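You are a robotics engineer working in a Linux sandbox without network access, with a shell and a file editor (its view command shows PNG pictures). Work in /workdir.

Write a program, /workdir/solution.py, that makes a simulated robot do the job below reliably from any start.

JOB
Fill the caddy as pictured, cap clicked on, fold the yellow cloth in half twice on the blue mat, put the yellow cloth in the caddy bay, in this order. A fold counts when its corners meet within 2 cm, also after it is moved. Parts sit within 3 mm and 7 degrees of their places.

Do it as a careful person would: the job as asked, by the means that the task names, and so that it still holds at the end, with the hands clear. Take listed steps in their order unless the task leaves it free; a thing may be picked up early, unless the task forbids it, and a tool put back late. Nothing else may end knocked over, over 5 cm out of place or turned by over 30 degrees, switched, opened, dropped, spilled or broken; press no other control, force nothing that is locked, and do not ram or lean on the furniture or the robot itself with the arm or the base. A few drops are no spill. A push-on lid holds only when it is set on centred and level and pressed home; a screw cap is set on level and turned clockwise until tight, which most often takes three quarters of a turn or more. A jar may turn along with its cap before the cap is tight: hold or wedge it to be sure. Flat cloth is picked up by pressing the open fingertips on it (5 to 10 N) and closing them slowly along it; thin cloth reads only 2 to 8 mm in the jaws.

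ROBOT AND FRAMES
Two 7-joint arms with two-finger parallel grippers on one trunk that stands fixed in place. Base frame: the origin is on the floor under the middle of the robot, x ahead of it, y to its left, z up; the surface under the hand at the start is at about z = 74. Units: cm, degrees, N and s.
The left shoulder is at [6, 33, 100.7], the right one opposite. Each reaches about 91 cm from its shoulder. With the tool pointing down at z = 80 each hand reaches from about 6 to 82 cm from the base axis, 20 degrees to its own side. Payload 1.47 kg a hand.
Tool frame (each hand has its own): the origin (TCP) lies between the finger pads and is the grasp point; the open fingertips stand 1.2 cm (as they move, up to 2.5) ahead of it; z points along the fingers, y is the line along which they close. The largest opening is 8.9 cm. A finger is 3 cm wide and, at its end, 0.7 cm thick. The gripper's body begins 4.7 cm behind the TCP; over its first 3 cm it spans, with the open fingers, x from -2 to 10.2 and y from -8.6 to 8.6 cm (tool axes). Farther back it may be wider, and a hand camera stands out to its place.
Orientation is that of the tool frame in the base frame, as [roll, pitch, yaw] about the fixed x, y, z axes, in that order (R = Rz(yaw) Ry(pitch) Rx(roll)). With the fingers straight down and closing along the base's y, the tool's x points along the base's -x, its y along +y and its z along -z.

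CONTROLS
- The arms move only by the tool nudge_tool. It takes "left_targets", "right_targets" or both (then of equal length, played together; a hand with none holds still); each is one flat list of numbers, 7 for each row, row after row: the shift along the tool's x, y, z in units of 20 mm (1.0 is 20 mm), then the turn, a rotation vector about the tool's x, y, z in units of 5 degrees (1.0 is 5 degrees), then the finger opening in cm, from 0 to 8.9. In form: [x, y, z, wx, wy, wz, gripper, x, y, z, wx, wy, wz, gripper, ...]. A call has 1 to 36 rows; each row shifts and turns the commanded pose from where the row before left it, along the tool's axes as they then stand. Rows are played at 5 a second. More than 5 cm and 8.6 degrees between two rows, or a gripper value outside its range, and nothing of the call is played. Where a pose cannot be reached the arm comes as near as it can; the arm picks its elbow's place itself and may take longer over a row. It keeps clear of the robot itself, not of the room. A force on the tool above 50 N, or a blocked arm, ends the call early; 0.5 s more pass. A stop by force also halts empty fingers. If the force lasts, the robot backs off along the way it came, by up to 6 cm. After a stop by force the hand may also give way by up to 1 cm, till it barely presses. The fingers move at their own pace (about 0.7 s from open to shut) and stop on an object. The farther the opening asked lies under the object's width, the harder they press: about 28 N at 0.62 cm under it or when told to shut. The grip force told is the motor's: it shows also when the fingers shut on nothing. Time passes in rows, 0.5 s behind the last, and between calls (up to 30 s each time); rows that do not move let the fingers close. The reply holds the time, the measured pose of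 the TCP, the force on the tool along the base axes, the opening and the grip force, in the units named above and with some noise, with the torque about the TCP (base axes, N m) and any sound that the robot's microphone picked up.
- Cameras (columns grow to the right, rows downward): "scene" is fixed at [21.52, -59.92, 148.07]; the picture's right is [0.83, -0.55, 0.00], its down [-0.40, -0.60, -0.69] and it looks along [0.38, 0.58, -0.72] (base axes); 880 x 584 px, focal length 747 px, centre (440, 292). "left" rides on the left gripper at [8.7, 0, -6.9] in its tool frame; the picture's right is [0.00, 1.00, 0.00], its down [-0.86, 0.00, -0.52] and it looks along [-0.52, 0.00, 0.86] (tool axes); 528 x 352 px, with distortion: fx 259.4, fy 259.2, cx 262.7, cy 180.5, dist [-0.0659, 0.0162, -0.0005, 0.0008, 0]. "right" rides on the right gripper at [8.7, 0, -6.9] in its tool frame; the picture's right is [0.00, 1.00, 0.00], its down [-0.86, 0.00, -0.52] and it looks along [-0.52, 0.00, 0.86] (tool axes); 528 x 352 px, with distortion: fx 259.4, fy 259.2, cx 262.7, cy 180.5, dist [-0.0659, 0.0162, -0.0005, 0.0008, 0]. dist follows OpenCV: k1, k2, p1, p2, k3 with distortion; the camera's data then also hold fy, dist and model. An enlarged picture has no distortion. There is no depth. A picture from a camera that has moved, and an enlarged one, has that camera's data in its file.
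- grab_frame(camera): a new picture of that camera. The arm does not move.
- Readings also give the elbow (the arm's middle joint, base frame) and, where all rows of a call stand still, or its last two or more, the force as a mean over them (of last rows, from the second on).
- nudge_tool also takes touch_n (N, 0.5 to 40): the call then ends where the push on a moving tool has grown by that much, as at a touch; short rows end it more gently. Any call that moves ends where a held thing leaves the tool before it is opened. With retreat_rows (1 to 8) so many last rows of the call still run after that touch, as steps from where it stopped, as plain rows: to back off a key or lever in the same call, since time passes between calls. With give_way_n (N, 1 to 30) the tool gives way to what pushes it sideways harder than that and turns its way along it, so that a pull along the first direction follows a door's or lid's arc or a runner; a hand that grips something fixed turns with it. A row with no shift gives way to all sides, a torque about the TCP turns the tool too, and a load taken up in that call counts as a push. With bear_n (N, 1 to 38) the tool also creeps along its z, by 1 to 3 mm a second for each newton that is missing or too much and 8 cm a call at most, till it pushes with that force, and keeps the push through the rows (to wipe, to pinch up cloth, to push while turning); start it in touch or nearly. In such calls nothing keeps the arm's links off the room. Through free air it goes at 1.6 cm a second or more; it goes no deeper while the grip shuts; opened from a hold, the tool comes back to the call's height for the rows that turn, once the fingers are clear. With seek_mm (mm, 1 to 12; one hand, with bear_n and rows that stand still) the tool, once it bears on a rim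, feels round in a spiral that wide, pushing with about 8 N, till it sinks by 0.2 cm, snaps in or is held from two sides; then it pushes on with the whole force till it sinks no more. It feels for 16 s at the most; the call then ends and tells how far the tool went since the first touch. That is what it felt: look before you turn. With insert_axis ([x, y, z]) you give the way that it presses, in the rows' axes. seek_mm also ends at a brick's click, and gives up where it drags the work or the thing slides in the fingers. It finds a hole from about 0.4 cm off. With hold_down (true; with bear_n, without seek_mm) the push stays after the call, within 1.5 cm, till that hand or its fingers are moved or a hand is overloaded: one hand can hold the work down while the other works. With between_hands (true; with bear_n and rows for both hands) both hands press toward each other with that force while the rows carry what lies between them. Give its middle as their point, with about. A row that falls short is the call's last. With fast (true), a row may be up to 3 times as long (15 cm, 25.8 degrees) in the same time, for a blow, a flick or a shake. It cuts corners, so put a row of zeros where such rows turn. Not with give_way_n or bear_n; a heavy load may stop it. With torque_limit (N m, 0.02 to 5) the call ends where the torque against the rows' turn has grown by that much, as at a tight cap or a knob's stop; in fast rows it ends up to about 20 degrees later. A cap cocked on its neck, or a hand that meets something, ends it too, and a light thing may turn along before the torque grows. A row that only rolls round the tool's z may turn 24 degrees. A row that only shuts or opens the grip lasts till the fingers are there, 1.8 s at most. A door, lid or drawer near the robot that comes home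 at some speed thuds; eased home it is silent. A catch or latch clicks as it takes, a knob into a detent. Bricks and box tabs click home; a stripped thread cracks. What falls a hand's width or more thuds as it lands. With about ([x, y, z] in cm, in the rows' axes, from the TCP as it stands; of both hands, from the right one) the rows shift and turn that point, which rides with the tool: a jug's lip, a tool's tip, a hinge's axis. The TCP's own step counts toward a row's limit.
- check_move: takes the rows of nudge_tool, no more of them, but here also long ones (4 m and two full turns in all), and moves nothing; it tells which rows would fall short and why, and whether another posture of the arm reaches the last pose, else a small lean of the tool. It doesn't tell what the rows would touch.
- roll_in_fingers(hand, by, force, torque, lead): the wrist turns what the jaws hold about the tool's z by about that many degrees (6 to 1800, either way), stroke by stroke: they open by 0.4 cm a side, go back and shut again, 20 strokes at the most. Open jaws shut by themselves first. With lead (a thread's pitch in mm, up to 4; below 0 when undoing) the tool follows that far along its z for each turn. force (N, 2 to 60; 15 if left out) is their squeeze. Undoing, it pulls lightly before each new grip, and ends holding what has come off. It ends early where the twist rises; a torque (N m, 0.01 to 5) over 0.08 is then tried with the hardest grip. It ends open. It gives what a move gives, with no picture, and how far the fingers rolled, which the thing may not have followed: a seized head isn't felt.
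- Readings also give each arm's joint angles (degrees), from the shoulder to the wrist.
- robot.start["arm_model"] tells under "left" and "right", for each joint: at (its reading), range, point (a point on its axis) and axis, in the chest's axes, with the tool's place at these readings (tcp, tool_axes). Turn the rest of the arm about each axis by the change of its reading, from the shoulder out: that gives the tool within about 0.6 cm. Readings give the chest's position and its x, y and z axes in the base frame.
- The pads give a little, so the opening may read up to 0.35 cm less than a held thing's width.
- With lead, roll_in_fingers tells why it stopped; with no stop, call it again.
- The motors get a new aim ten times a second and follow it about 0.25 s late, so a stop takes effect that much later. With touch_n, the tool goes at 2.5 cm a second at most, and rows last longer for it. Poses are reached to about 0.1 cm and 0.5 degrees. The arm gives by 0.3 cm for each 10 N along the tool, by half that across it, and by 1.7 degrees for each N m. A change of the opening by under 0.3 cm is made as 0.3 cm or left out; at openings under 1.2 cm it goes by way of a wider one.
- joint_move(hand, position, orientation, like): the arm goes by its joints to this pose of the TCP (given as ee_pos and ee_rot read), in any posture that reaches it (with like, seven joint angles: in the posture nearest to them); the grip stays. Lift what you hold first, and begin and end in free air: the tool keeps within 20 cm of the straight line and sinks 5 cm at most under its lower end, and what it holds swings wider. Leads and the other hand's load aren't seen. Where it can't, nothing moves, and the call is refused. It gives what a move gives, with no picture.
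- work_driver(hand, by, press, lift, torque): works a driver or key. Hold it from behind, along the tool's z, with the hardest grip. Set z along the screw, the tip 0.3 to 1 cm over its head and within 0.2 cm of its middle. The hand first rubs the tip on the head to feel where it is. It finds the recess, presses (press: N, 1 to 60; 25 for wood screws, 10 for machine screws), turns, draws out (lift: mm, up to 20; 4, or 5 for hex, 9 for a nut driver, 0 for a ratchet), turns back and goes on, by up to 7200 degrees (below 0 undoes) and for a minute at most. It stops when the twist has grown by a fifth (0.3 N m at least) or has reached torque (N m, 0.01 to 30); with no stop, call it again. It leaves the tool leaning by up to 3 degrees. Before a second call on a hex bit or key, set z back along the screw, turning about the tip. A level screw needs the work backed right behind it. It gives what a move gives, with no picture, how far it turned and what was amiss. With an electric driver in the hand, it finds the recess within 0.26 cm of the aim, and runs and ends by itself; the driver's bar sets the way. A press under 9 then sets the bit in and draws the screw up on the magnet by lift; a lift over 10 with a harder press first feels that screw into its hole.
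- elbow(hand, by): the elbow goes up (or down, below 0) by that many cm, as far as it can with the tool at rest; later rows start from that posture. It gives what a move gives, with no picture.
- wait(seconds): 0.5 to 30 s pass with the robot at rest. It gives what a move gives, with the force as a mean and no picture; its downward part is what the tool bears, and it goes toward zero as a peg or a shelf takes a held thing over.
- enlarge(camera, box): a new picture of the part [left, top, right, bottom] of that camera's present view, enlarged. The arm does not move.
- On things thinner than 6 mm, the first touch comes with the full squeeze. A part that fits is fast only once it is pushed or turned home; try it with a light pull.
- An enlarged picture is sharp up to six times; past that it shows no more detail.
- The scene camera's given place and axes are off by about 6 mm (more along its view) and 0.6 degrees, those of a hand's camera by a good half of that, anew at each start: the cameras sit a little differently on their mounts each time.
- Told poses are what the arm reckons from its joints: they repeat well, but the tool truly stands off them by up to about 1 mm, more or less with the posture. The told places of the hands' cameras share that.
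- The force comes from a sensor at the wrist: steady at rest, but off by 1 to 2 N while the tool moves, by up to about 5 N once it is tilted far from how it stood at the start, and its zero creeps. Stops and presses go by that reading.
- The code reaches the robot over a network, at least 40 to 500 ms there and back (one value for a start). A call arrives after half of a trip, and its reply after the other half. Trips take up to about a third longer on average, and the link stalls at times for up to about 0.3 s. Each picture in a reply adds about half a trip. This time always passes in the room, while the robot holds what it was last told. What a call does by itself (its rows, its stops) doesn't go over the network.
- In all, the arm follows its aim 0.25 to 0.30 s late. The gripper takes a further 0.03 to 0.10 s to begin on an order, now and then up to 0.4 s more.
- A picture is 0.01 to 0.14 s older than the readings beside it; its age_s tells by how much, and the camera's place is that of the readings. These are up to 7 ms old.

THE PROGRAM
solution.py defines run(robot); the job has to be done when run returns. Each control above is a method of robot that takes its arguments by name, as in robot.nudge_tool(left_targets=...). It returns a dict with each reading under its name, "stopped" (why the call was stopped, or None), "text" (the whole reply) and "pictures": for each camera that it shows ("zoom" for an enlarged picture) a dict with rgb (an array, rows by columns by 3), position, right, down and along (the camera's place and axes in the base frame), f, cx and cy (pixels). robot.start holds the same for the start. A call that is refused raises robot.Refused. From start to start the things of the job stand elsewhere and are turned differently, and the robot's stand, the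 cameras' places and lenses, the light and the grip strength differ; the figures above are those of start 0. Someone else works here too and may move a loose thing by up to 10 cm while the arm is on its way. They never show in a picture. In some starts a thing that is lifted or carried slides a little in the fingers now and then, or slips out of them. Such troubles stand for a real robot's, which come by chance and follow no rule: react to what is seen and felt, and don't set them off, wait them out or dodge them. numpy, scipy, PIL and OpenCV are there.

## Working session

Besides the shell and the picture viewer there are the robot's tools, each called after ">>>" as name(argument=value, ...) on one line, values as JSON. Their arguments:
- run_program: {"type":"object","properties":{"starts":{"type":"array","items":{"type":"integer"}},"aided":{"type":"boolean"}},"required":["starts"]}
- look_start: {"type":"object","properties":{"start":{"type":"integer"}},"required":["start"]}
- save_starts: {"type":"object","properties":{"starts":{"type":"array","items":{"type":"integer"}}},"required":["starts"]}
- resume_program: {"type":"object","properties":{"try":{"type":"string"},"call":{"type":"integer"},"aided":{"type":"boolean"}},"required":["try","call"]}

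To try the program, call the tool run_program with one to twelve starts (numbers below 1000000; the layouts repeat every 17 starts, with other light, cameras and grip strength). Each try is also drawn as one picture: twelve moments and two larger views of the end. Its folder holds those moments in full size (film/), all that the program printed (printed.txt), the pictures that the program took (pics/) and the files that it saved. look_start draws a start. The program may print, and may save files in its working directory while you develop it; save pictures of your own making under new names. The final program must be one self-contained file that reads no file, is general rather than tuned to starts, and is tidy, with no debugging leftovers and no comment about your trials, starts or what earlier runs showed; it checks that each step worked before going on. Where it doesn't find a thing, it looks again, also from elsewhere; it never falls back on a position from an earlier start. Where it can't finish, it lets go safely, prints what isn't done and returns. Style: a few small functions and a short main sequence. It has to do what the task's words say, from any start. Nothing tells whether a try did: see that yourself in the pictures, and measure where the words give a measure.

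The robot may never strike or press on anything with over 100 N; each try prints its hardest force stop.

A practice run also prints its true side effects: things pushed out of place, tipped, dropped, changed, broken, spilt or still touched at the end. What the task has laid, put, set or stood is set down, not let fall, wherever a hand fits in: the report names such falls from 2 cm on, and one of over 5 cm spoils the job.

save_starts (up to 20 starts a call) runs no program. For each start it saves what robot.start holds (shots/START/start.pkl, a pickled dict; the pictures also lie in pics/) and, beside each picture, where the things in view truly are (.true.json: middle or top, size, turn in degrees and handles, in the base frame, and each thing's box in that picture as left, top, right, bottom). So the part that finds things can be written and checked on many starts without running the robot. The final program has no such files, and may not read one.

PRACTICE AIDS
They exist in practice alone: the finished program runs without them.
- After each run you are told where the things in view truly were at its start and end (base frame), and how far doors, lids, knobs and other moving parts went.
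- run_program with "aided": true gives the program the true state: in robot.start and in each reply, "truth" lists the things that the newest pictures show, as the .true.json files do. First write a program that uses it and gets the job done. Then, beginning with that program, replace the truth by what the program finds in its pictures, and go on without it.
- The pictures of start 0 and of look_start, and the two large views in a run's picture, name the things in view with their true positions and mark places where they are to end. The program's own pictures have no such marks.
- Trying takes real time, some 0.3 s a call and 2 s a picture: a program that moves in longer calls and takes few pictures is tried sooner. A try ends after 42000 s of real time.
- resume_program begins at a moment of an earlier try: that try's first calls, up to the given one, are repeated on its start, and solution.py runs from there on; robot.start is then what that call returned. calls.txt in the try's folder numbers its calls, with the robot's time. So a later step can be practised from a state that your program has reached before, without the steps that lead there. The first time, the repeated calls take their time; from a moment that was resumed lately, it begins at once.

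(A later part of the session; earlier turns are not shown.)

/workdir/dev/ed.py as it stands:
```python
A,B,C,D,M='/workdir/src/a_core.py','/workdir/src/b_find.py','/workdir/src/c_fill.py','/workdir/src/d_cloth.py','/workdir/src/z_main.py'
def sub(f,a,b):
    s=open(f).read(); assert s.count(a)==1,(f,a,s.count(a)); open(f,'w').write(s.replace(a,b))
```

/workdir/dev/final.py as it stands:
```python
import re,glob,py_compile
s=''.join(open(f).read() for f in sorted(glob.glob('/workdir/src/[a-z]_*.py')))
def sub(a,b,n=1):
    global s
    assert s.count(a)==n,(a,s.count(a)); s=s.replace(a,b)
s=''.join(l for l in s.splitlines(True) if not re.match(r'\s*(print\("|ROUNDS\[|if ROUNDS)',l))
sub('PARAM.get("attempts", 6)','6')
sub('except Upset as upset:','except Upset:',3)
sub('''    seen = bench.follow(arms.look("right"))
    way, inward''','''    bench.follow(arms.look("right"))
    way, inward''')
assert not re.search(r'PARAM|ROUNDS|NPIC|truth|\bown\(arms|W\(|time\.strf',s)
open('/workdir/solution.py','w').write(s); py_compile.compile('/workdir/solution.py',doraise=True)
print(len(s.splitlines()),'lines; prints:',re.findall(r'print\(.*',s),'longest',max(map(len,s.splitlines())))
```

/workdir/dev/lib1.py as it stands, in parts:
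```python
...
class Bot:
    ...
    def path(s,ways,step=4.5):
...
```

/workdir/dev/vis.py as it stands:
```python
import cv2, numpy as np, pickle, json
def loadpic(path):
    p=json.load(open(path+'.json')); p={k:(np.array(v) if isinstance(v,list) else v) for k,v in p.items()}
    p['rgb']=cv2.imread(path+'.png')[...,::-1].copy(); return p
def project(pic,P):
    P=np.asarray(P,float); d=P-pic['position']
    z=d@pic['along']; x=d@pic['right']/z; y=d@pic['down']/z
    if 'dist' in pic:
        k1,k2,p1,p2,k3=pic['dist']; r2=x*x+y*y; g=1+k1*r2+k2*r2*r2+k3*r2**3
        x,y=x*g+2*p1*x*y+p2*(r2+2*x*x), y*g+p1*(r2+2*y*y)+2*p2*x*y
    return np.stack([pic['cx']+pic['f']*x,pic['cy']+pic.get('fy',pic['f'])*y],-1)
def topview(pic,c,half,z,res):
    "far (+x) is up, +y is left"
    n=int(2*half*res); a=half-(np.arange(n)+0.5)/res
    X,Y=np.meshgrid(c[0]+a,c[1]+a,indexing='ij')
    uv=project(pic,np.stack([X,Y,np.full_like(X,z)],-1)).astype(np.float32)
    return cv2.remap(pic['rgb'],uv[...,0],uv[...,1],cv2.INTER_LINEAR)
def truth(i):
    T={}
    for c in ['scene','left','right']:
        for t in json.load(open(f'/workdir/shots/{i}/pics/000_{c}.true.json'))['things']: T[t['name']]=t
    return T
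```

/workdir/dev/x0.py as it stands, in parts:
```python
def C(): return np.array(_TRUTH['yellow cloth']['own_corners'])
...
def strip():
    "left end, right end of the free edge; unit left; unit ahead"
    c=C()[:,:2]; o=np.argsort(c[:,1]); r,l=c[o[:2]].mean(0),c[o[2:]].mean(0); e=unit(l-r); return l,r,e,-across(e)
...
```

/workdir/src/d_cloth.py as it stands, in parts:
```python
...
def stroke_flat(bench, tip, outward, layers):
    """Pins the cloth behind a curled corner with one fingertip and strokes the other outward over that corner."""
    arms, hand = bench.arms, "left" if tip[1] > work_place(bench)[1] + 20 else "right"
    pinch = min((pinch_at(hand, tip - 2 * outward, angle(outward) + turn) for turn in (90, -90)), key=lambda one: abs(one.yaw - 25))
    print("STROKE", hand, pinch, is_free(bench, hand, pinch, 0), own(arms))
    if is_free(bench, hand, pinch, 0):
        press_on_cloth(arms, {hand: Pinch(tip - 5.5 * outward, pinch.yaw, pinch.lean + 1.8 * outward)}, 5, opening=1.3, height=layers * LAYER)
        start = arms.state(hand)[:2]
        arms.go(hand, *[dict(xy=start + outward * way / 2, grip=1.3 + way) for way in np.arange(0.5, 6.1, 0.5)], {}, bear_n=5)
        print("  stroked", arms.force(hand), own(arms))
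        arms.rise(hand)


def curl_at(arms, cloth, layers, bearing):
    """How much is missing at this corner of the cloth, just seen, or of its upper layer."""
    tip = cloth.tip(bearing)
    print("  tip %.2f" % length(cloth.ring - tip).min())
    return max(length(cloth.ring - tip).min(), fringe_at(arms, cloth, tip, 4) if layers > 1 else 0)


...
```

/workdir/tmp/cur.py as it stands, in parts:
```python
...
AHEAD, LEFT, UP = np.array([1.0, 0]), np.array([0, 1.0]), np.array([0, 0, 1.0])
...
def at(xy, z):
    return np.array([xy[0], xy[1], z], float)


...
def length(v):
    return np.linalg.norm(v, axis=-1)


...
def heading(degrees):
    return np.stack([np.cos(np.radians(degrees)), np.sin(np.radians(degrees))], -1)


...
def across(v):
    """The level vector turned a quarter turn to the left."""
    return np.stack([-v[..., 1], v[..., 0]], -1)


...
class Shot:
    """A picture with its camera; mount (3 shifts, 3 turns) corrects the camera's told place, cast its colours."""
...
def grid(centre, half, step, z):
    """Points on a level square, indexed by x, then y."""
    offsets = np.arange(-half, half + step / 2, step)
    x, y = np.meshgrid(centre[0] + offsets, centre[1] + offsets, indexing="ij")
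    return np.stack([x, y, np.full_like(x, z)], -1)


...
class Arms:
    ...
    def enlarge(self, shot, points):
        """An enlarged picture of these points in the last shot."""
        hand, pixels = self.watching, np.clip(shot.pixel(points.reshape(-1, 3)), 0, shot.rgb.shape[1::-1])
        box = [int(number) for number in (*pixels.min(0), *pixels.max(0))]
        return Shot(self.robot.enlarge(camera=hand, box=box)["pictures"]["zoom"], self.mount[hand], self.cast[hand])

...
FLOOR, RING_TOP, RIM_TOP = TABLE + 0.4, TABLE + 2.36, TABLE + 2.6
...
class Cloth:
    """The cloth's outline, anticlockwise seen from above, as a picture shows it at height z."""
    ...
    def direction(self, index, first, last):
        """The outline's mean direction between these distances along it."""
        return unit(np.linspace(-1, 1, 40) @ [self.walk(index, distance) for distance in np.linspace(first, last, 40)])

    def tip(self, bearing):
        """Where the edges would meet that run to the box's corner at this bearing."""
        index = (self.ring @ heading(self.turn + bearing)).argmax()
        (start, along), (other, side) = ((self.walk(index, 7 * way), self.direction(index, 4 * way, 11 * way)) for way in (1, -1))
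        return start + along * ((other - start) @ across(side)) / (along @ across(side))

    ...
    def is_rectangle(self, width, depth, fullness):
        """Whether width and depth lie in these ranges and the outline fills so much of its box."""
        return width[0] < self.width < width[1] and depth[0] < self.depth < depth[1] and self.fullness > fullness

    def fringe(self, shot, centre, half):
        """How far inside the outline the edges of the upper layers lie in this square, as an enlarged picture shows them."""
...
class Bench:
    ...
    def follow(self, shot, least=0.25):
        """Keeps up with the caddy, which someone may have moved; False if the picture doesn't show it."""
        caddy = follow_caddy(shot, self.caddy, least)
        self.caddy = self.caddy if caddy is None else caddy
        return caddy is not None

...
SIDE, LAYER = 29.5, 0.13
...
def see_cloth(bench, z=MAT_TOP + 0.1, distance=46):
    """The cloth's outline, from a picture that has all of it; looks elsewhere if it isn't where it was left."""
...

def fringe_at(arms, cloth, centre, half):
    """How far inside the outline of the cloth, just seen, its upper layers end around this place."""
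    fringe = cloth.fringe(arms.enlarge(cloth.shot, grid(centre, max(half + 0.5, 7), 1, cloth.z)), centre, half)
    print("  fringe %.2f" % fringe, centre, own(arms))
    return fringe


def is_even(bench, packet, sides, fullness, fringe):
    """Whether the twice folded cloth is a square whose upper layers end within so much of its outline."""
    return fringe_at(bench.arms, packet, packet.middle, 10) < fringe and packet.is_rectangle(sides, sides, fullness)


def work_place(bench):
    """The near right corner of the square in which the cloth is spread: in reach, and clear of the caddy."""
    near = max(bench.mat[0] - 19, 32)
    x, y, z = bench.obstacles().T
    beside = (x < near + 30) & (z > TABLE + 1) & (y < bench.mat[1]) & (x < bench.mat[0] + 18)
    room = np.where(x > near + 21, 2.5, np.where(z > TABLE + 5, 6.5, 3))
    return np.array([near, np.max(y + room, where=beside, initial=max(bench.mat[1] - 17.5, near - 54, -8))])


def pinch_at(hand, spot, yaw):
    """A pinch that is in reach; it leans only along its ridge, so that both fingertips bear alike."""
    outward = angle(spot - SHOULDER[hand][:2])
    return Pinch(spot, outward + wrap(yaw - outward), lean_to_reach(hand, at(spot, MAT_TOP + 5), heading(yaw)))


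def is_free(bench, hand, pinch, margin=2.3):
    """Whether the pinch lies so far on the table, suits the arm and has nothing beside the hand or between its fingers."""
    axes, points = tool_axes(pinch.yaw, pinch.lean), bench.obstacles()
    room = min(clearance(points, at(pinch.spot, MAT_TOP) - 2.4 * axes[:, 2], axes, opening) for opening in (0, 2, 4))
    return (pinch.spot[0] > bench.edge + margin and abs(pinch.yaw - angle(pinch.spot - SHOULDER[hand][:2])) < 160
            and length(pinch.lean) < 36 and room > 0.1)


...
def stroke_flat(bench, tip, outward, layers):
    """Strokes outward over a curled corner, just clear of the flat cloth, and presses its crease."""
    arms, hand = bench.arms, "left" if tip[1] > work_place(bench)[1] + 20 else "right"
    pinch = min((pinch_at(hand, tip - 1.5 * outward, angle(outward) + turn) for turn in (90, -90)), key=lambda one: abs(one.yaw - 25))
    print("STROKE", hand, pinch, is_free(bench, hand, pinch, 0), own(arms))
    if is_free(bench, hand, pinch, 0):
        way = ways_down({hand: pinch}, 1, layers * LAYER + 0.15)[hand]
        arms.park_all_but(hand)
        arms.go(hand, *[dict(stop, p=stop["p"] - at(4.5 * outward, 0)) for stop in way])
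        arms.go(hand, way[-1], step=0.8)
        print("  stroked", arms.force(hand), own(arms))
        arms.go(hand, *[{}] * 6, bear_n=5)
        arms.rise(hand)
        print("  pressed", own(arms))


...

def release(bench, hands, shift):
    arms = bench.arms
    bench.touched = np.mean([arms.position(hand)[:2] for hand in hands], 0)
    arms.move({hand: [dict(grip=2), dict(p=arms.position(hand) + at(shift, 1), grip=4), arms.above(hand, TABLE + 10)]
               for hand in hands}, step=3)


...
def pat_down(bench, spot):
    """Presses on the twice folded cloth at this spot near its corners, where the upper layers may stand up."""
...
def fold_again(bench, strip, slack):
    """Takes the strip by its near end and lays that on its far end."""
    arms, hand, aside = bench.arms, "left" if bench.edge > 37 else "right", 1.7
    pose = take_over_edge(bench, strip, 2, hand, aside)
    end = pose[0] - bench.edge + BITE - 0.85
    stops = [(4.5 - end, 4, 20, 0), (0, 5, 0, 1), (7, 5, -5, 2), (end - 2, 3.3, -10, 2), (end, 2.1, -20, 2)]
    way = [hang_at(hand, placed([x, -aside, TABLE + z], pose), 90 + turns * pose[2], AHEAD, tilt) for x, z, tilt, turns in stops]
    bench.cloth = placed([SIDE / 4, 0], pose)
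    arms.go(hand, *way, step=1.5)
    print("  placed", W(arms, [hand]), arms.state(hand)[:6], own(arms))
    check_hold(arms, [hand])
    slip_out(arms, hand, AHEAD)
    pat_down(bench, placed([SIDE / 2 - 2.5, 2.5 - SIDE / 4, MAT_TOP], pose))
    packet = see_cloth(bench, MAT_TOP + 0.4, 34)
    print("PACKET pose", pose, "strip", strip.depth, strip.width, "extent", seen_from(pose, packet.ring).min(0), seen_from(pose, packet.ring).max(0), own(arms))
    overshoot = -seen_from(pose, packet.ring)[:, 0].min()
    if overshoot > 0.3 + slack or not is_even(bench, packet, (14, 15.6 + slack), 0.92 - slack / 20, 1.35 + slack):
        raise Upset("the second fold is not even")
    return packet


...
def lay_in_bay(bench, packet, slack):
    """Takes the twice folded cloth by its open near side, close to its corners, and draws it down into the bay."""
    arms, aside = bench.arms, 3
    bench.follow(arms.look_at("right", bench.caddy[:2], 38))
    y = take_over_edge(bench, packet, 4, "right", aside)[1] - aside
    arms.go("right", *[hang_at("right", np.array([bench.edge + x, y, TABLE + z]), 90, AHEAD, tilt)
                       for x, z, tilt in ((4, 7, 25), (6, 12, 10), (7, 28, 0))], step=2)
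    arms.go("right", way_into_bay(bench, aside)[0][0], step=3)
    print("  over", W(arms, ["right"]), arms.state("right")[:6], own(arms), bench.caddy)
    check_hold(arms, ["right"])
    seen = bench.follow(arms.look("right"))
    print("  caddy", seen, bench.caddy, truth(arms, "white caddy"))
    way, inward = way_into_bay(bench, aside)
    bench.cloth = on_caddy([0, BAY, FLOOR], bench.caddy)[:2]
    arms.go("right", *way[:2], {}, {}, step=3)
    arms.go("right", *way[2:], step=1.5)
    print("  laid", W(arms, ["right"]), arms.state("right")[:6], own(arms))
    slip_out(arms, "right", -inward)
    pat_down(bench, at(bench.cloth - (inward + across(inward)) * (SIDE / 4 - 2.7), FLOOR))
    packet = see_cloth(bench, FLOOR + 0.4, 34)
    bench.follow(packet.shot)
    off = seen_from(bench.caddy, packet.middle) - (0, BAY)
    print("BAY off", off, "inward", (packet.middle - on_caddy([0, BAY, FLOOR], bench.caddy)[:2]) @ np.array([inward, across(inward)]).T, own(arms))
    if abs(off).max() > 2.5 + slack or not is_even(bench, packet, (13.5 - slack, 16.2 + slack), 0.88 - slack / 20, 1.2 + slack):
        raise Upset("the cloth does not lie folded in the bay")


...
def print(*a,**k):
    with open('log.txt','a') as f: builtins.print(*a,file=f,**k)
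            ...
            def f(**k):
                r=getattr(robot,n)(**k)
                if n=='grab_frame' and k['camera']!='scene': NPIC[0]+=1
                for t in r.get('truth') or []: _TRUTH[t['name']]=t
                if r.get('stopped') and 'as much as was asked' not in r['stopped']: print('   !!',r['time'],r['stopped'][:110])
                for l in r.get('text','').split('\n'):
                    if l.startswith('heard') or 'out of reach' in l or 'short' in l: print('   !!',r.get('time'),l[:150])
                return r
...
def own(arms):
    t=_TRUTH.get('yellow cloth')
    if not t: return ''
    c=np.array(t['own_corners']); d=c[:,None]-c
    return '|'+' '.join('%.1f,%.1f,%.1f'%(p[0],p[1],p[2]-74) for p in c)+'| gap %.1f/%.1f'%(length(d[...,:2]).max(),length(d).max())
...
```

View /workdir/tmp/z.png

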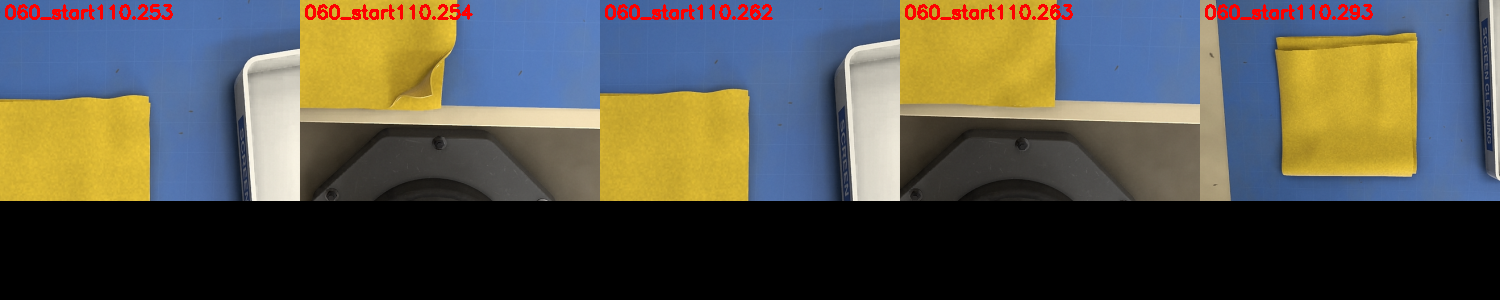

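```bash
cd /workdir; cat src/[a-z]_*.py dev/dbg.py > tmp/cur.py; cat > dev/t_fr2.py <<'E'
import sys,glob,pickle,os,re; sys.path.insert(0,'/workdir'); sys.path.insert(0,'/workdir/dev')
from vis import *
import importlib.util
from multiprocessing import Pool
spec=importlib.util.spec_from_file_location('S','/workdir/tmp/cur.py'); S=importlib.util.module_from_spec(spec); spec.loader.exec_module(S)
np.set_printoptions(precision=1,suppress=True,linewidth=200,sign='+',floatmode='fixed')
def cs(l): return np.array([[float(v) for v in t.split(',')] for t in l.split('|')[1].split()])
def one(d):
    L=open(d+'/log.txt').read().split('\n'); zs=sorted(glob.glob(d+'/pics/*_zoom.png')); out=[]; k=0
    fs=[f for f in sorted(glob.glob(d+'/pics/*.png')) if f.endswith(('left.png','right.png'))]
    for i,l in enumerate(L):
        if l.startswith('EDGE'): hand=l.split()[1]
        if l.startswith(('PACKET','BAY')) and L[i+1].startswith('  fringe'):
            j=sum(x.startswith('  fringe') for x in L[:i+1]); z=zs[j-len([x for x in L if x.startswith('  fringe')])]
            n=int(z.split('/')[-1][:3]); f=[f for f in fs if int(f.split('/')[-1].split('_')[0])<n][-1]
            c=cs(l); bay=l.startswith('BAY'); C=S.Cloth(S.Shot(loadpic(f[:-4]),np.zeros(6)),c[:,:2].mean(0),74.8 if bay else 74.5); Z=S.Shot(loadpic(z[:-4]),np.zeros(6))
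            b=min((45,135,-45,-135),key=lambda b:S.length(C.tip(b)-c[:,:2].mean(0))); o=np.argsort(-c[:,2],kind='stable')
            out.append((l[:3],d[-11:],hand,C.fringe(Z,C.middle,10),C.fringe(Z,C.tip(b),4),S.length(C.ring-C.tip(b)).min(),C.width,C.depth,C.fullness,l.split('gap')[-1].strip(),(c[o,:2]-c[:,:2].mean(0)).T))
    return out
if __name__=='__main__':
    ds=[d for d in sorted(glob.glob('/workdir/runs/0*')) if int(os.path.basename(d)[:3]) in (48,52,54,55,58,59,60)]
    R=sum(Pool(2).map(one,ds),[]); pickle.dump(R,open('/workdir/tmp/fr2.pkl','wb'))
    for kind in ('PAC','BAY'):
        for r in sorted((r for r in R if r[0]==kind),key=lambda r:float(r[9].split('/')[0])):
            if float(r[9].split('/')[0])>0.85 or r[3]>0.9: print(r[0],r[1],r[2][0],'all %.2f loc %.2f tip %.2f w %.1f d %.1f f %.2f'%r[3:9],r[9],r[10][0] if kind=='PAC' else '')
    for h in ('left','right'):
        u=np.array([r[10][0] for r in R if r[0]=='PAC' and r[2]==h and float(r[9].split('/')[0])<2]); print(h,len(u),np.round(u.mean(0),2).tolist(),np.round((u[:,:2].mean(1)-u[:,2:].mean(1)).std(),2))
E
python3 dev/t_fr2.py
```

```text
PAC 054_start14 l all 0.95 loc 0.76 tip 0.66 w 14.8 d 15.0 f 0.97 0.5/1.1 [-0.3 +0.2 +0.2 -0.1]
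PAC 048_start51 r all 0.92 loc 0.82 tip 0.42 w 14.4 d 14.7 f 0.97 0.8/0.8 [-0.4 +0.4 -0.0 +0.1]
PAC 048_start54 r all 0.85 loc 0.84 tip 0.05 w 14.7 d 14.6 f 0.98 0.9/1.1 [-0.5 -0.1 +0.4 +0.2]
PAC 052_start70 l all 0.83 loc 0.84 tip 0.71 w 14.8 d 14.5 f 0.97 0.9/1.0 [-0.5 +0.0 +0.4 +0.1]
PAC 052_start74 l all 0.74 loc 0.60 tip 0.28 w 14.8 d 14.6 f 0.97 0.9/1.1 [-0.5 +0.1 +0.3 +0.0]
PAC 052_start76 l all 0.70 loc 0.69 tip 0.12 w 15.0 d 14.8 f 0.95 0.9/1.4 [-0.3 -0.4 +0.5 +0.1]
PAC 054_start13 l all 0.90 loc 0.93 tip 0.20 w 14.8 d 14.4 f 0.97 0.9/1.5 [-0.5 -0.3 +0.4 +0.4]
PAC 048_start58 r all 0.39 loc 0.27 tip 0.50 w 15.0 d 15.1 f 0.96 1.0/1.1 [+0.2 +0.4 -0.0 -0.6]
PAC /054_start8 l all 1.14 loc 1.11 tip 0.37 w 14.6 d 14.7 f 0.95 1.0/1.1 [-0.7 +0.3 +0.2 +0.0]
PAC 048_start59 l all 1.31 loc 1.32 tip 0.53 w 14.9 d 15.1 f 0.96 1.1/1.4 [-0.5 +0.2 +0.2 -0.0]
PAC 052_start79 l all 0.81 loc 0.81 tip 0.54 w 14.8 d 14.8 f 0.96 1.2/1.5 [-0.8 +0.2 +0.4 +0.3]
PAC /054_start4 l all 0.95 loc 0.94 tip 0.43 w 14.8 d 15.2 f 0.95 1.2/1.3 [-0.1 +0.6 +0.1 -0.6]
PAC 58_start110 l all 1.26 loc 1.28 tip 0.13 w 14.9 d 14.7 f 0.97 1.2/1.6 [-0.9 +0.3 +0.3 +0.3]
PAC 60_start110 l all 1.45 loc 1.01 tip 0.13 w 15.0 d 14.6 f 0.96 1.3/1.4 [-0.5 -0.2 +0.5 +0.2]
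PAC 052_start73 l all 0.93 loc 0.98 tip 0.35 w 14.9 d 14.9 f 0.97 1.4/1.7 [-0.7 +0.4 -0.3 +0.6]
PAC /054_start9 r all 1.35 loc 1.36 tip 0.53 w 14.8 d 15.2 f 0.97 1.4/2.0 [-0.9 +0.5 +0.0 +0.4]
PAC 048_start51 r all 1.05 loc 1.05 tip 0.60 w 14.6 d 14.7 f 0.96 1.5/1.8 [+0.0 +0.3 +0.0 -0.4]
PAC 048_start53 l all 1.06 loc 1.06 tip 0.49 w 15.0 d 14.7 f 0.97 1.5/3.4 [-0.7 +0.2 -0.3 +0.8]
PAC 048_start63 l all 0.69 loc 0.67 tip 0.62 w 14.9 d 14.8 f 0.98 1.6/1.6 [-0.2 +0.1 +0.1 +0.1]
PAC 052_start75 r all 1.29 loc 1.29 tip 0.58 w 14.5 d 14.5 f 0.97 1.7/1.9 [-0.9 +0.5 +0.5 +0.1]
PAC 054_start11 l all 0.85 loc 0.86 tip 0.38 w 14.7 d 14.7 f 0.97 1.7/1.8 [-0.6 +0.2 -0.1 +0.4]
PAC 59_start110 l all 0.96 loc 0.93 tip 0.19 w 14.9 d 14.7 f 0.95 6.3/6.3 [+0.4 -3.2 +1.6 +1.2]
BAY 048_start54 r all 0.72 loc 0.73 tip 0.21 w 14.7 d 14.9 f 0.97 0.9/1.1 
BAY 048_start61 r all 0.49 loc 0.48 tip 0.03 w 14.7 d 15.4 f 0.95 0.9/1.5 
BAY 048_start65 r all 0.89 loc 0.47 tip 0.24 w 15.1 d 15.1 f 0.92 0.9/1.2 
BAY 052_start66 r all 0.97 loc 0.52 tip 0.43 w 15.1 d 15.4 f 0.93 0.9/1.1 
BAY 052_start72 r all 0.78 loc 0.33 tip 0.67 w 14.9 d 14.8 f 0.92 0.9/1.0 
BAY 052_start75 r all 1.21 loc 0.52 tip 0.69 w 14.7 d 14.8 f 0.92 0.9/1.1 
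BAY 048_start63 r all 0.56 loc 0.57 tip 0.68 w 15.0 d 15.2 f 0.96 1.0/1.1 
BAY /054_start8 r all 0.61 loc 0.42 tip 0.26 w 14.5 d 15.2 f 0.96 1.0/1.2 
BAY 048_start59 r all 1.36 loc 1.32 tip 0.54 w 15.1 d 15.2 f 0.96 1.1/1.6 
BAY 052_start73 r all 0.53 loc -0.03 tip 0.06 w 14.6 d 15.0 f 0.96 1.2/1.5 
BAY 052_start74 r all 0.72 loc 0.19 tip 0.06 w 14.9 d 15.3 f 0.94 1.2/1.4 
BAY 052_start79 r all 0.77 loc 0.76 tip 0.17 w 14.7 d 15.1 f 0.95 1.2/1.6 
BAY 048_start51 r all 0.85 loc 0.82 tip 1.01 w 13.5 d 15.3 f 0.94 1.3/1.4 
BAY 054_start13 r all 1.04 loc 1.05 tip 0.45 w 14.8 d 15.2 f 0.94 1.3/1.7 
BAY 052_start70 r all 0.63 loc 0.51 tip 0.58 w 14.9 d 14.5 f 0.94 1.6/1.6 
BAY 052_start76 r all 1.79 loc 1.00 tip 0.11 w 15.2 d 15.6 f 0.91 1.6/2.0 
BAY 052_start71 r all 0.62 loc 0.51 tip 0.27 w 14.6 d 14.9 f 0.95 1.8/2.0 
BAY 048_start58 r all 1.23 loc 1.23 tip 0.76 w 15.2 d 15.3 f 0.95 2.1/2.6 
BAY 048_start51 r all 1.73 loc 1.70 tip 0.38 w 14.8 d 15.0 f 0.96 2.3/2.5 
BAY 59_start110 r all 1.23 loc 0.87 tip 0.23 w 14.9 d 15.1 f 0.95 6.6/6.6 
left 24 [-0.43, 0.14, 0.18, 0.11] 0.29
right 17 [-0.33, 0.24, 0.11, -0.02] 0.33
```

```bash
cd /workdir; python3 - <<'E'
import sys; sys.path.insert(0,'dev')
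from ed import *
sub(B,'''    def tip(self, bearing):
        """Where the edges would meet that run to the box's corner at this bearing."""
        index = (self.ring @ heading(self.turn + bearing)).argmax()
''','''    def tip(self, outward):
        """Where the two edges would meet that run to the corner in this direction."""
        index = (self.ring @ outward).argmax()
''')
s=open(D).read(); a=s.index('def fringe_at'); b=s.index('def work_place(')
s=s[:a]+'''def is_even(bench, packet, outward, sides, fullness, fringe):
    """Whether the twice folded cloth, just seen, is a square whose layers end within so much at its corner in this direction."""
    close_up = bench.arms.enlarge(packet.shot, grid(packet.middle, 10.5, 21, packet.z))
    print("  fringe %.2f all %.2f" % (packet.fringe(close_up, packet.tip(outward), 4), packet.fringe(close_up, packet.middle, 10)), own(bench.arms))
    return (packet.is_rectangle(sides, sides, fullness) and packet.fringe(close_up, packet.tip(outward), 4) < fringe
            and packet.fringe(close_up, packet.middle, 10) < fringe + 1)


'''+s[b:]
a=s.index('def curl_at'); b=s.index('def release(')
s=s[:a]+'''def curl_at(arms, cloth, layers, outward):
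    """How much is missing of the cloth, just seen, or of its upper layer at the corner in this direction."""
    tip = cloth.tip(outward)
    upper = cloth.fringe(arms.enlarge(cloth.shot, grid(tip, 7, 14, cloth.z)), tip, 4) if layers > 1 else 0
    print("  curl %.2f upper %.2f" % (length(cloth.ring - tip).min(), upper))
    return max(length(cloth.ring - tip).min(), upper)


def smooth_corners(bench, cloth, layers, bearings):
    """Strokes flat those corners at these bearings that have curled up; tells the outline after that and the curl left."""
    for strokes_left in (2, 1, 0):
        curl, turn = max((curl_at(bench.arms, cloth, layers, heading(turn)), turn) for turn in cloth.turn + np.array(bearings))
        if curl < 0.8 or not strokes_left:
            return cloth, curl
        stroke_flat(bench, cloth.tip(heading(turn)), heading(turn), layers)
        cloth = see_cloth(bench)


'''+s[b:]
open(D,'w').write(s)
sub(D,'pinch_at(hand, tip - 2 * outward, angle','pinch_at(hand, tip - 0.8 * outward, angle')
s=open(D).read().replace('is_free(bench, hand, pinch, 0)','is_free(bench, hand, pinch, -2)'); open(D,'w').write(s)
sub(D,'''not is_even(bench, packet, (14, 15.6 + slack), 0.92 - slack / 20, 1.35 + slack):''','''not is_even(bench, packet, AHEAD - LEFT, (14, 15.6 + slack), 0.92 - slack / 20, 1.4 + slack):''')
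sub(D,'''    pat_down(bench, at(bench.cloth - (inward + across(inward)) * (SIDE / 4 - 2.7), FLOOR))
''','''    corner = -inward - across(inward)
    pat_down(bench, at(bench.cloth + corner * (SIDE / 4 - 2.7), FLOOR))
''')
sub(D,'''    bench.follow(packet.shot)
    off =''','''    off =''')
sub(D,'''not is_even(bench, packet, (13.5 - slack, 16.2 + slack), 0.88 - slack / 20, 1.2 + slack):''','''not is_even(bench, packet, corner, (13.3 - slack, 16.2 + slack), 0.88 - slack / 20, 1.2 + slack):''')
sub(D,'BITE - 0.85','BITE - 0.65')
E
cat src/[a-z]_*.py dev/dbg.py > tmp/cur.py; cat > dev/t_fr3.py <<'E'
import sys,glob,pickle,os,re; sys.path.insert(0,'/workdir'); sys.path.insert(0,'/workdir/dev')
from vis import *
import importlib.util
spec=importlib.util.spec_from_file_location('S','/workdir/tmp/cur.py'); S=importlib.util.module_from_spec(spec); spec.loader.exec_module(S)
for d in sorted(sum([glob.glob(f'/workdir/runs/{r}*') for r in sys.argv[1:]],[])):
    fs=[f for f in sorted(glob.glob(d+'/pics/*.png'),key=lambda f:int(f.split('/')[-1].split('_')[0])) if f.endswith(('left.png','right.png'))]
    for z in sorted(glob.glob(d+'/pics/*_zoom.png')):
        n=int(z.split('/')[-1].split('_')[0]); f=[f for f in fs if int(f.split('/')[-1].split('_')[0])<n][-1]; p=loadpic(f[:-4]); r=p['along']-0.2*p['down']; c=p['position']+r*(74-p['position'][2])/r[2]
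        C=S.Cloth(S.Shot(p,np.zeros(6)),c[:2],74.6); Z=S.Shot(loadpic(z[:-4]),np.zeros(6))
        print(d[-8:],n,'y %.0f all %.2f'%(C.middle[1],C.fringe(Z,C.middle,10)),' '.join('%d:%.2f/%.1f'%(b,C.fringe(Z,C.tip(S.heading(b)),4),S.length(C.ring-C.tip(S.heading(b))).min()) for b in (45,-45,-135,135)),'w %.1f d %.1f f %.2f'%(C.width,C.depth,C.fullness))
E
python3 dev/t_fr3.py 056
```

```text
start101 229 y 15 all 0.54 45:0.20/0.2 -45:0.54/0.6 -135:0.09/0.5 135:0.15/0.2 w 15.2 d 15.1 f 0.97
start101 269 y -10 all 0.47 45:0.13/0.3 -45:-0.04/0.7 -135:0.47/0.3 135:0.19/0.3 w 15.3 d 15.6 f 0.95
start102 365 y 18 all 1.45 45:1.07/0.5 -45:1.44/0.7 -135:0.07/0.1 135:0.13/0.1 w 15.0 d 15.3 f 0.96
start102 667 y 18 all 6.30 45:3.57/0.1 -45:1.58/1.0 -135:0.74/0.4 135:0.20/0.4 w 15.1 d 15.0 f 0.96
start102 830 y 18 all 0.64 45:0.56/0.2 -45:0.65/0.5 -135:0.35/0.4 135:0.16/0.1 w 15.1 d 15.2 f 0.97
start102 869 y -12 all 0.48 45:0.15/0.4 -45:0.38/0.1 -135:0.47/0.7 135:0.36/0.5 w 15.2 d 15.5 f 0.95
start103 253 y 14 all 0.70 45:0.39/0.1 -45:0.61/0.4 -135:0.14/0.4 135:0.20/0.2 w 14.8 d 14.9 f 0.97
start103 294 y -9 all 0.72 45:0.13/0.3 -45:-0.01/0.5 -135:0.64/0.5 135:0.31/0.1 w 14.9 d 15.5 f 0.96
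start104 263 y 10 all 0.70 45:0.33/0.0 -45:0.70/0.6 -135:0.06/0.1 135:0.15/0.1 w 14.5 d 14.5 f 0.97
start104 303 y -24 all 0.45 45:0.17/0.4 -45:0.02/0.3 -135:0.45/0.1 135:0.40/0.8 w 14.9 d 14.6 f 0.94
start105 225 y 11 all 0.59 45:0.44/0.1 -45:0.49/0.6 -135:0.26/0.4 135:0.16/0.3 w 14.9 d 14.8 f 0.97
start105 269 y -19 all 0.71 45:-0.02/0.3 -45:0.50/0.9 -135:0.46/0.5 135:0.26/0.3 w 14.9 d 15.5 f 0.95
start106 221 y 10 all 0.79 45:0.56/0.1 -45:0.66/0.6 -135:0.09/0.4 135:0.22/0.1 w 14.9 d 14.8 f 0.97
start106 262 y -28 all 1.13 45:0.18/0.3 -45:-0.10/0.2 -135:1.16/1.2 135:1.07/0.3 w 15.6 d 15.0 f 0.95
start107 221 y 11 all 0.85 45:0.64/0.0 -45:0.83/0.4 -135:0.04/0.2 135:0.15/0.1 w 14.7 d 14.5 f 0.97
start107 263 y -13 all 0.88 45:0.07/0.3 -45:0.05/0.9 -135:0.71/0.0 135:0.32/0.3 w 14.7 d 15.3 f 0.95
start109 296 y 10 all 0.65 45:0.42/0.2 -45:0.57/0.7 -135:0.04/0.3 135:0.16/0.1 w 14.7 d 14.8 f 0.97
start109 336 y -23 all 0.74 45:0.22/0.6 -45:-0.08/0.4 -135:0.74/0.4 135:0.29/0.3 w 15.1 d 15.1 f 0.93
start110 279 y 10 all 0.78 45:0.60/0.2 -45:0.72/0.5 -135:0.07/0.3 135:0.27/0.1 w 14.6 d 14.8 f 0.95
start110 319 y -15 all 0.88 45:0.16/0.9 -45:0.77/0.8 -135:0.89/0.1 135:0.15/0.1 w 14.5 d 15.2 f 0.88
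start110 746 y 10 all 0.92 45:0.46/0.2 -45:0.91/1.0 -135:0.10/0.2 135:0.22/0.2 w 14.8 d 14.7 f 0.96
start110 784 y -14 all 0.87 45:0.16/0.3 -45:0.36/0.1 -135:0.85/1.1 135:0.33/0.5 w 15.0 d 15.6 f 0.94
start111 233 y 17 all 0.73 45:0.36/0.1 -45:0.72/0.4 -135:-0.01/0.3 135:0.18/0.1 w 15.0 d 14.8 f 0.98
start111 275 y -6 all 1.13 45:-0.08/0.2 -45:0.01/0.9 -135:-0.06/0.4 135:0.07/0.4 w 15.3 d 15.6 f 0.93
start112 284 y 10 all 0.45 45:0.43/0.1 -45:0.46/0.1 -135:0.07/0.3 135:0.13/0.3 w 14.6 d 14.5 f 0.98
start112 324 y -14 all 0.59 45:-0.02/0.2 -45:0.55/1.1 -135:0.53/0.3 135:0.23/0.4 w 14.8 d 15.1 f 0.94
```

```bash
cd /workdir; python3 dev/final.py && python3 dev/lint.py; cat dev/dry.py | head -70; diff tmp/final_1.py solution.py
```

```text
1558 lines; prints: ['print(f"Not done: {\'; \'.join(undone)} ({trouble})")', 'print(f"The hands may not be clear ({trouble})")'] longest 142
undefined set()
unused [None, '__init__', '_', 'run']
[(1118, 142), (1166, 136), (1411, 137), (1517, 136)]
import sys,os; sys.path.insert(0,'/workdir/dev'); from mock import *
os.chdir('/workdir/tmp'); src=open('/workdir/solution.py').read().replace("with open('log.txt','a') as f: builtins.print(*a,file=f,**k)","pass")
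g={}; exec(compile(src,'/workdir/solution.py','exec'),g)
import json; length=g['length']
def T(k):
    o={}
    for f in glob.glob(f'/workdir/shots/{k}/pics/*.true.json'):
        for t in json.load(open(f))['things']: o[t['name']]=t
    return o
def rect(c,d,w):
    o=g['Cloth'].__new__(g['Cloth']); P=np.array([(-d,-w),(d,-w),(d,w),(-d,w),(-d,-w)])/2+c
    o.ring=np.concatenate([np.linspace(a,b,int(np.linalg.norm(b-a)*10),endpoint=False) for a,b in zip(P,P[1:])]); o.area=d*w; o.shot=None; o._measure(); return o
class M(Mock):
    low=(9,None)
    def nudge_tool(s,**k):
        rows={h:np.reshape(k[h+'_targets'],(-1,7)) for h in g['HANDS'] if k.get(h+'_targets')}
        for i in range(len(next(iter(rows.values())))):
            r=Mock.nudge_tool(s,**{h+'_targets':list(v[i]) for h,v in rows.items()}); s.t-=0.9
            for h in rows:
                c=g['clearance'](s.obs,np.array(s.r[h+'_ee_pos']),R.from_euler('xyz',s.r[h+'_ee_rot'],degrees=True).as_matrix(),rows[h][i,6])
                if c<s.low[0]: s.low=(round(c,1),h,np.round(s.r[h+'_ee_pos']))
        s.t+=0.9; return r
for k in range(17):
    t=T(k); m=M('034',0,0.3); arms=g['Arms'](m); b=g['Bench'].__new__(g['Bench']); b.arms=arms
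    b.mat=np.array(t['blue mat']['top'][:2]); c=t['white caddy']; b.caddy=np.r_[c['centre'][:2],c['yaw'],0,0]; b.touched=b.mat; b.seated=[*g['SOCKETED'],g['CAP']]; b.loose={}; b.edge=b.mat[0]-20.5; b.follow=lambda s:True
    m.obs=b.obstacles()
    for h in g['HANDS']: arms.unwind(h)
    w=g['work_place'](b); print('layout',k,w.round(1),'caddy yaw',c['yaw']); size=[29.8,14.7]; last=[None]
    def see(bench,z=0,distance=46):
        hand="left" if bench.cloth[1] > w[1] + 21 else "right"; arms.park_all_but(hand); arms.look_at(hand,bench.cloth,distance)
        c=bench.cloth.copy()
        if last[0] is not None and abs(c[0]-b.edge-size[0]/2+1.9)<1: c[0]=b.edge+size[0]/2-1.9
        last[0]=c; return rect(c,*size)
    g['see_cloth']=see; g['is_even']=lambda *a:True
    def step(n):
        if m.low[0]<1.5: print('   ',n,'clearance',m.low)
        m.low=(9,None)
    flat=rect(w+(15,14.75),26.4,29.6); assert g['is_flat'](flat)
    for facing,cl in ((180,flat),(-90,rect(w+(14,14.75),26.4,26.4)),(-90,rect(np.r_[w[0]+14,max(w[1]+14.75,w[0]-33.3)],26.4,26.4)),(90,rect(w+(14,14.75),28,22))):
        p=g['plan_spread'](b,cl,facing,lambda:0)
        if p: g['spread'](b,*p,26.5)
        else: print('   no plan',facing)
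        if p and facing==-90: print('    right-edge plan',[q.spot.round() for q in p[0].values()],[length(q.lean).round() for q in p[0].values()])
        step('spread')
    s=g['fold_once'](b,flat); step('fold1')
    fa=g['slip_out']
    def so(*a): size[0]=14.8; fa(*a)
    g['slip_out']=so
    p=g['fold_again'](b,s,0); g['slip_out']=fa; step('fold2'); p=g['turn_open_side'](b,p); step('turn'); g['lay_in_bay'](b,p,0); step('bay')
    print('   t',round(m.t))
    g['draw_out'](b,rect(b.cloth,14.8,14.8),lambda:0); step('fetch')
    for h in g['HANDS']: arms.park(h)
    g['draw_out'](b,s,lambda:0); step('draw'); g['let_cloth_go'](b)
    for last in (None,g['draw_out'],g['spread'],g['drag_corner']):
        if k==16: print('   next',g['open_further'](b,rect(w+(14,14.75),22,26.4),last,False,lambda:0).__name__)
422,423c422,423
< def follow_caddy(shot, last):
<     """The caddy's pose in this picture, given where it stood last, or None."""
---
> def follow_caddy(shot, last, least):
>     """The caddy's pose, given where it stood last, if this picture shows at least this share of it; else None."""
426c426
<     return pose if share > 0.25 else None
---
>     return pose if share > least else None
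576a577,582
>     def tip(self, outward):
>         """Where the two edges would meet that run to the corner in this direction."""
>         index = (self.ring @ outward).argmax()
>         (start, along), (other, side) = ((self.walk(index, 7 * way), self.direction(index, 4 * way, 11 * way)) for way in (1, -1))
>         return start + along * ((other - start) @ across(side)) / (along @ across(side))
> 
587,589c593,595
<     def fringe(self, shot):
<         """How far inside the outline the edges of the upper layers lie, as an enlarged picture shows them."""
<         plan = grid(self.middle, 10, 0.05, self.z)
---
>     def fringe(self, shot, centre, half):
>         """How far inside the outline the edges of the upper layers lie in this square, as an enlarged picture shows them."""
>         plan = grid(centre, half, 0.05, self.z)
657c663
<     def follow(self, shot):
---
>     def follow(self, shot, least=0.25):
659c665
<         caddy = follow_caddy(shot, self.caddy)
---
>         caddy = follow_caddy(shot, self.caddy, least)
1033a1040
>         bench.follow(cloth.shot, 0.35)
1041,1042c1048,1049
< def is_even(bench, packet, sides, fullness, fringe):
<     """Whether the twice folded cloth, just seen, is a square whose upper layers end within so much of its outline."""
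---
> def is_even(bench, packet, outward, sides, fullness, fringe):
>     """Whether the twice folded cloth, just seen, is a square whose layers end within so much at its corner in this direction."""
1044c1051,1052
<     return packet.is_rectangle(sides, sides, fullness) and packet.fringe(close_up) < fringe
---
>     return (packet.is_rectangle(sides, sides, fullness) and packet.fringe(close_up, packet.tip(outward), 4) < fringe
>             and packet.fringe(close_up, packet.middle, 10) < fringe + 1)
1062,1066c1070,1075
< def is_free(bench, hand, pinch):
<     """Whether the pinch lies on the table, suits the arm and leaves the hand room."""
<     axes = tool_axes(pinch.yaw, pinch.lean)
<     return (pinch.spot[0] > bench.edge + 2.3 and abs(pinch.yaw - angle(pinch.spot - SHOULDER[hand][:2])) < 160
<             and length(pinch.lean) < 36 and clearance(bench.obstacles(), at(pinch.spot, MAT_TOP) - 2.4 * axes[:, 2], axes, 4) > 0)
---
> def is_free(bench, hand, pinch, margin=2.3):
>     """Whether the pinch lies so far on the table, suits the arm and has nothing beside the hand or between its fingers."""
>     axes, points = tool_axes(pinch.yaw, pinch.lean), bench.obstacles()
>     room = min(clearance(points, at(pinch.spot, MAT_TOP) - 2.4 * axes[:, 2], axes, opening) for opening in (0, 2, 4))
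>     return (pinch.spot[0] > bench.edge + margin and abs(pinch.yaw - angle(pinch.spot - SHOULDER[hand][:2])) < 160
>             and length(pinch.lean) < 36 and room > 0.1)
1103a1113,1140
> def stroke_flat(bench, tip, outward, layers):
>     """Pins the cloth behind a curled corner with one fingertip and strokes the other outward over that corner."""
>     arms, hand = bench.arms, "left" if tip[1] > work_place(bench)[1] + 20 else "right"
>     pinch = min((pinch_at(hand, tip - 0.8 * outward, angle(outward) + turn) for turn in (90, -90)), key=lambda one: abs(one.yaw - 25))
>     if is_free(bench, hand, pinch, -2):
>         press_on_cloth(arms, {hand: Pinch(tip - 5.5 * outward, pinch.yaw, pinch.lean + 1.8 * outward)}, 5, opening=1.3, height=layers * LAYER)
>         start = arms.state(hand)[:2]
>         arms.go(hand, *[dict(xy=start + outward * way / 2, grip=1.3 + way) for way in np.arange(0.5, 6.1, 0.5)], {}, bear_n=5)
>         arms.rise(hand)
> 
> 
> def curl_at(arms, cloth, layers, outward):
>     """How much is missing of the cloth, just seen, or of its upper layer at the corner in this direction."""
>     tip = cloth.tip(outward)
>     upper = cloth.fringe(arms.enlarge(cloth.shot, grid(tip, 7, 14, cloth.z)), tip, 4) if layers > 1 else 0
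>     return max(length(cloth.ring - tip).min(), upper)
> 
> 
> def smooth_corners(bench, cloth, layers, bearings):
>     """Strokes flat those corners at these bearings that have curled up; tells the outline after that and the curl left."""
>     for strokes_left in (2, 1, 0):
>         curl, turn = max((curl_at(bench.arms, cloth, layers, heading(turn)), turn) for turn in cloth.turn + np.array(bearings))
>         if curl < 0.8 or not strokes_left:
>             return cloth, curl
>         stroke_flat(bench, cloth.tip(heading(turn)), heading(turn), layers)
>         cloth = see_cloth(bench)
> 
> 
1229,1233c1266,1274
< def is_flat(cloth):
<     """Whether the cloth lies spread with its near corners out; its far edge may be turned over."""
<     corners = [seen_from(np.r_[cloth.middle, cloth.turn], cloth.ring[cloth.corner(cloth.turn + way * 135)])
<                - np.array([-cloth.depth, way * cloth.width]) / 2 for way in (1, -1)]
<     return cloth.is_rectangle((28.6, 30.6), (24.3, 30.6), 0.935) and length(corners).max() < 1.7
---
> def is_spread(cloth):
>     """Whether the cloth lies open; its far edge may be turned over."""
>     return cloth.is_rectangle((28.6, 30.6), (24.3, 30.6), 0.935)
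> 
> 
> def corners_short(cloth):
>     """By how much the near corners fall short of the box around the cloth."""
>     return max(length(seen_from(np.r_[cloth.middle, cloth.turn], cloth.ring[cloth.corner(cloth.turn + way * 135)])
>                       - np.array([-cloth.depth, way * cloth.width]) / 2) for way in (1, -1))
1271c1312
<     last, in_vain, skew = None, 0, 0.1
---
>     last, in_vain, short, skew = None, 0, 1.7, 0.1
1274,1275c1315,1322
<         if is_flat(cloth):
<             if cloth.skew() < skew:
---
>         if cloth.is_rectangle((28, 31), (23, 31), 0.9):
>             cloth, _ = smooth_corners(bench, cloth, 1, (135, -135))
>         if is_spread(cloth):
>             if corners_short(cloth) > short:
>                 short += 0.15
>             elif cloth.skew() > skew:
>                 skew += 0.6
>             else:
1277d1323
<             skew += 0.6
1289c1335
< def fold_once(bench, cloth):
---
> def fold_once(bench, cloth, slack):
1308,1310c1354,1358
<     if not strip.is_rectangle((14, 15.3), (29.2, 30.8), 0.94):
<         raise Upset("the first fold is not even")
<     return strip
---
>     if strip.is_rectangle((14, 15.3), (29.2, 30.8), 0.93):
>         strip, curl = smooth_corners(bench, strip, 2, (-45, -135))
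>         if curl < 1.25 + slack:
>             return strip
>     raise Upset("the first fold is not even")
1417c1465
<     end = pose[0] - bench.edge + BITE - 0.85
---
>     end = pose[0] - bench.edge + BITE - 0.65
1427c1475
<     if overshoot > 0.3 + slack or not is_even(bench, packet, (14, 15.6 + slack), 0.92 - slack / 20, 1.35 + slack):
---
>     if overshoot > 0.3 + slack or not is_even(bench, packet, AHEAD - LEFT, (14, 15.6 + slack), 0.92 - slack / 20, 1.4 + slack):
1465c1513,1514
<     pat_down(bench, at(bench.cloth - (inward + across(inward)) * (SIDE / 4 - 2.7), FLOOR))
---
>     corner = -inward - across(inward)
>     pat_down(bench, at(bench.cloth + corner * (SIDE / 4 - 2.7), FLOOR))
1467d1515
<     bench.follow(packet.shot)
1469c1517
<     if abs(off).max() > 2.5 + slack or not is_even(bench, packet, (13.5 - slack, 16.2 + slack), 0.88 - slack / 20, 1.2 + slack):
---
>     if abs(off).max() > 2.5 + slack or not is_even(bench, packet, corner, (13.3 - slack, 16.2 + slack), 0.88 - slack / 20, 1.2 + slack):
1478,1480c1526,1528
<             strip = fold_once(bench, flatten(bench, dice))
<             packet = fold_again(bench, strip, 0.15 * attempt)
<             return lay_in_bay(bench, turn_open_side(bench, packet), 0.15 * attempt)
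---
>             slack = 0.1 * attempt
>             packet = fold_again(bench, fold_once(bench, flatten(bench, dice), slack), slack)
>             return lay_in_bay(bench, turn_open_side(bench, packet), slack)
```

```bash
cd /workdir && wc -l solution.py src/*.py && python3 dev/lint.py; ls runs | tail -20
```

```text
  1558 solution.py
   303 src/a_core.py
   299 src/b_find.py
   436 src/c_fill.py
   540 src/d_cloth.py
    27 src/z_main.py
  3163 total
undefined set()
unused ['__init__', '_', None, 'run']
[(1118, 142), (1166, 136), (1411, 137), (1517, 136)]
054_start5
054_start8
054_start9
055_start16
056_start101
056_start102
056_start103
056_start104
056_start105
056_start106
056_start107
056_start108
056_start109
056_start110
056_start111
056_start112
057_start110
058_start110
059_start110
060_start110
```

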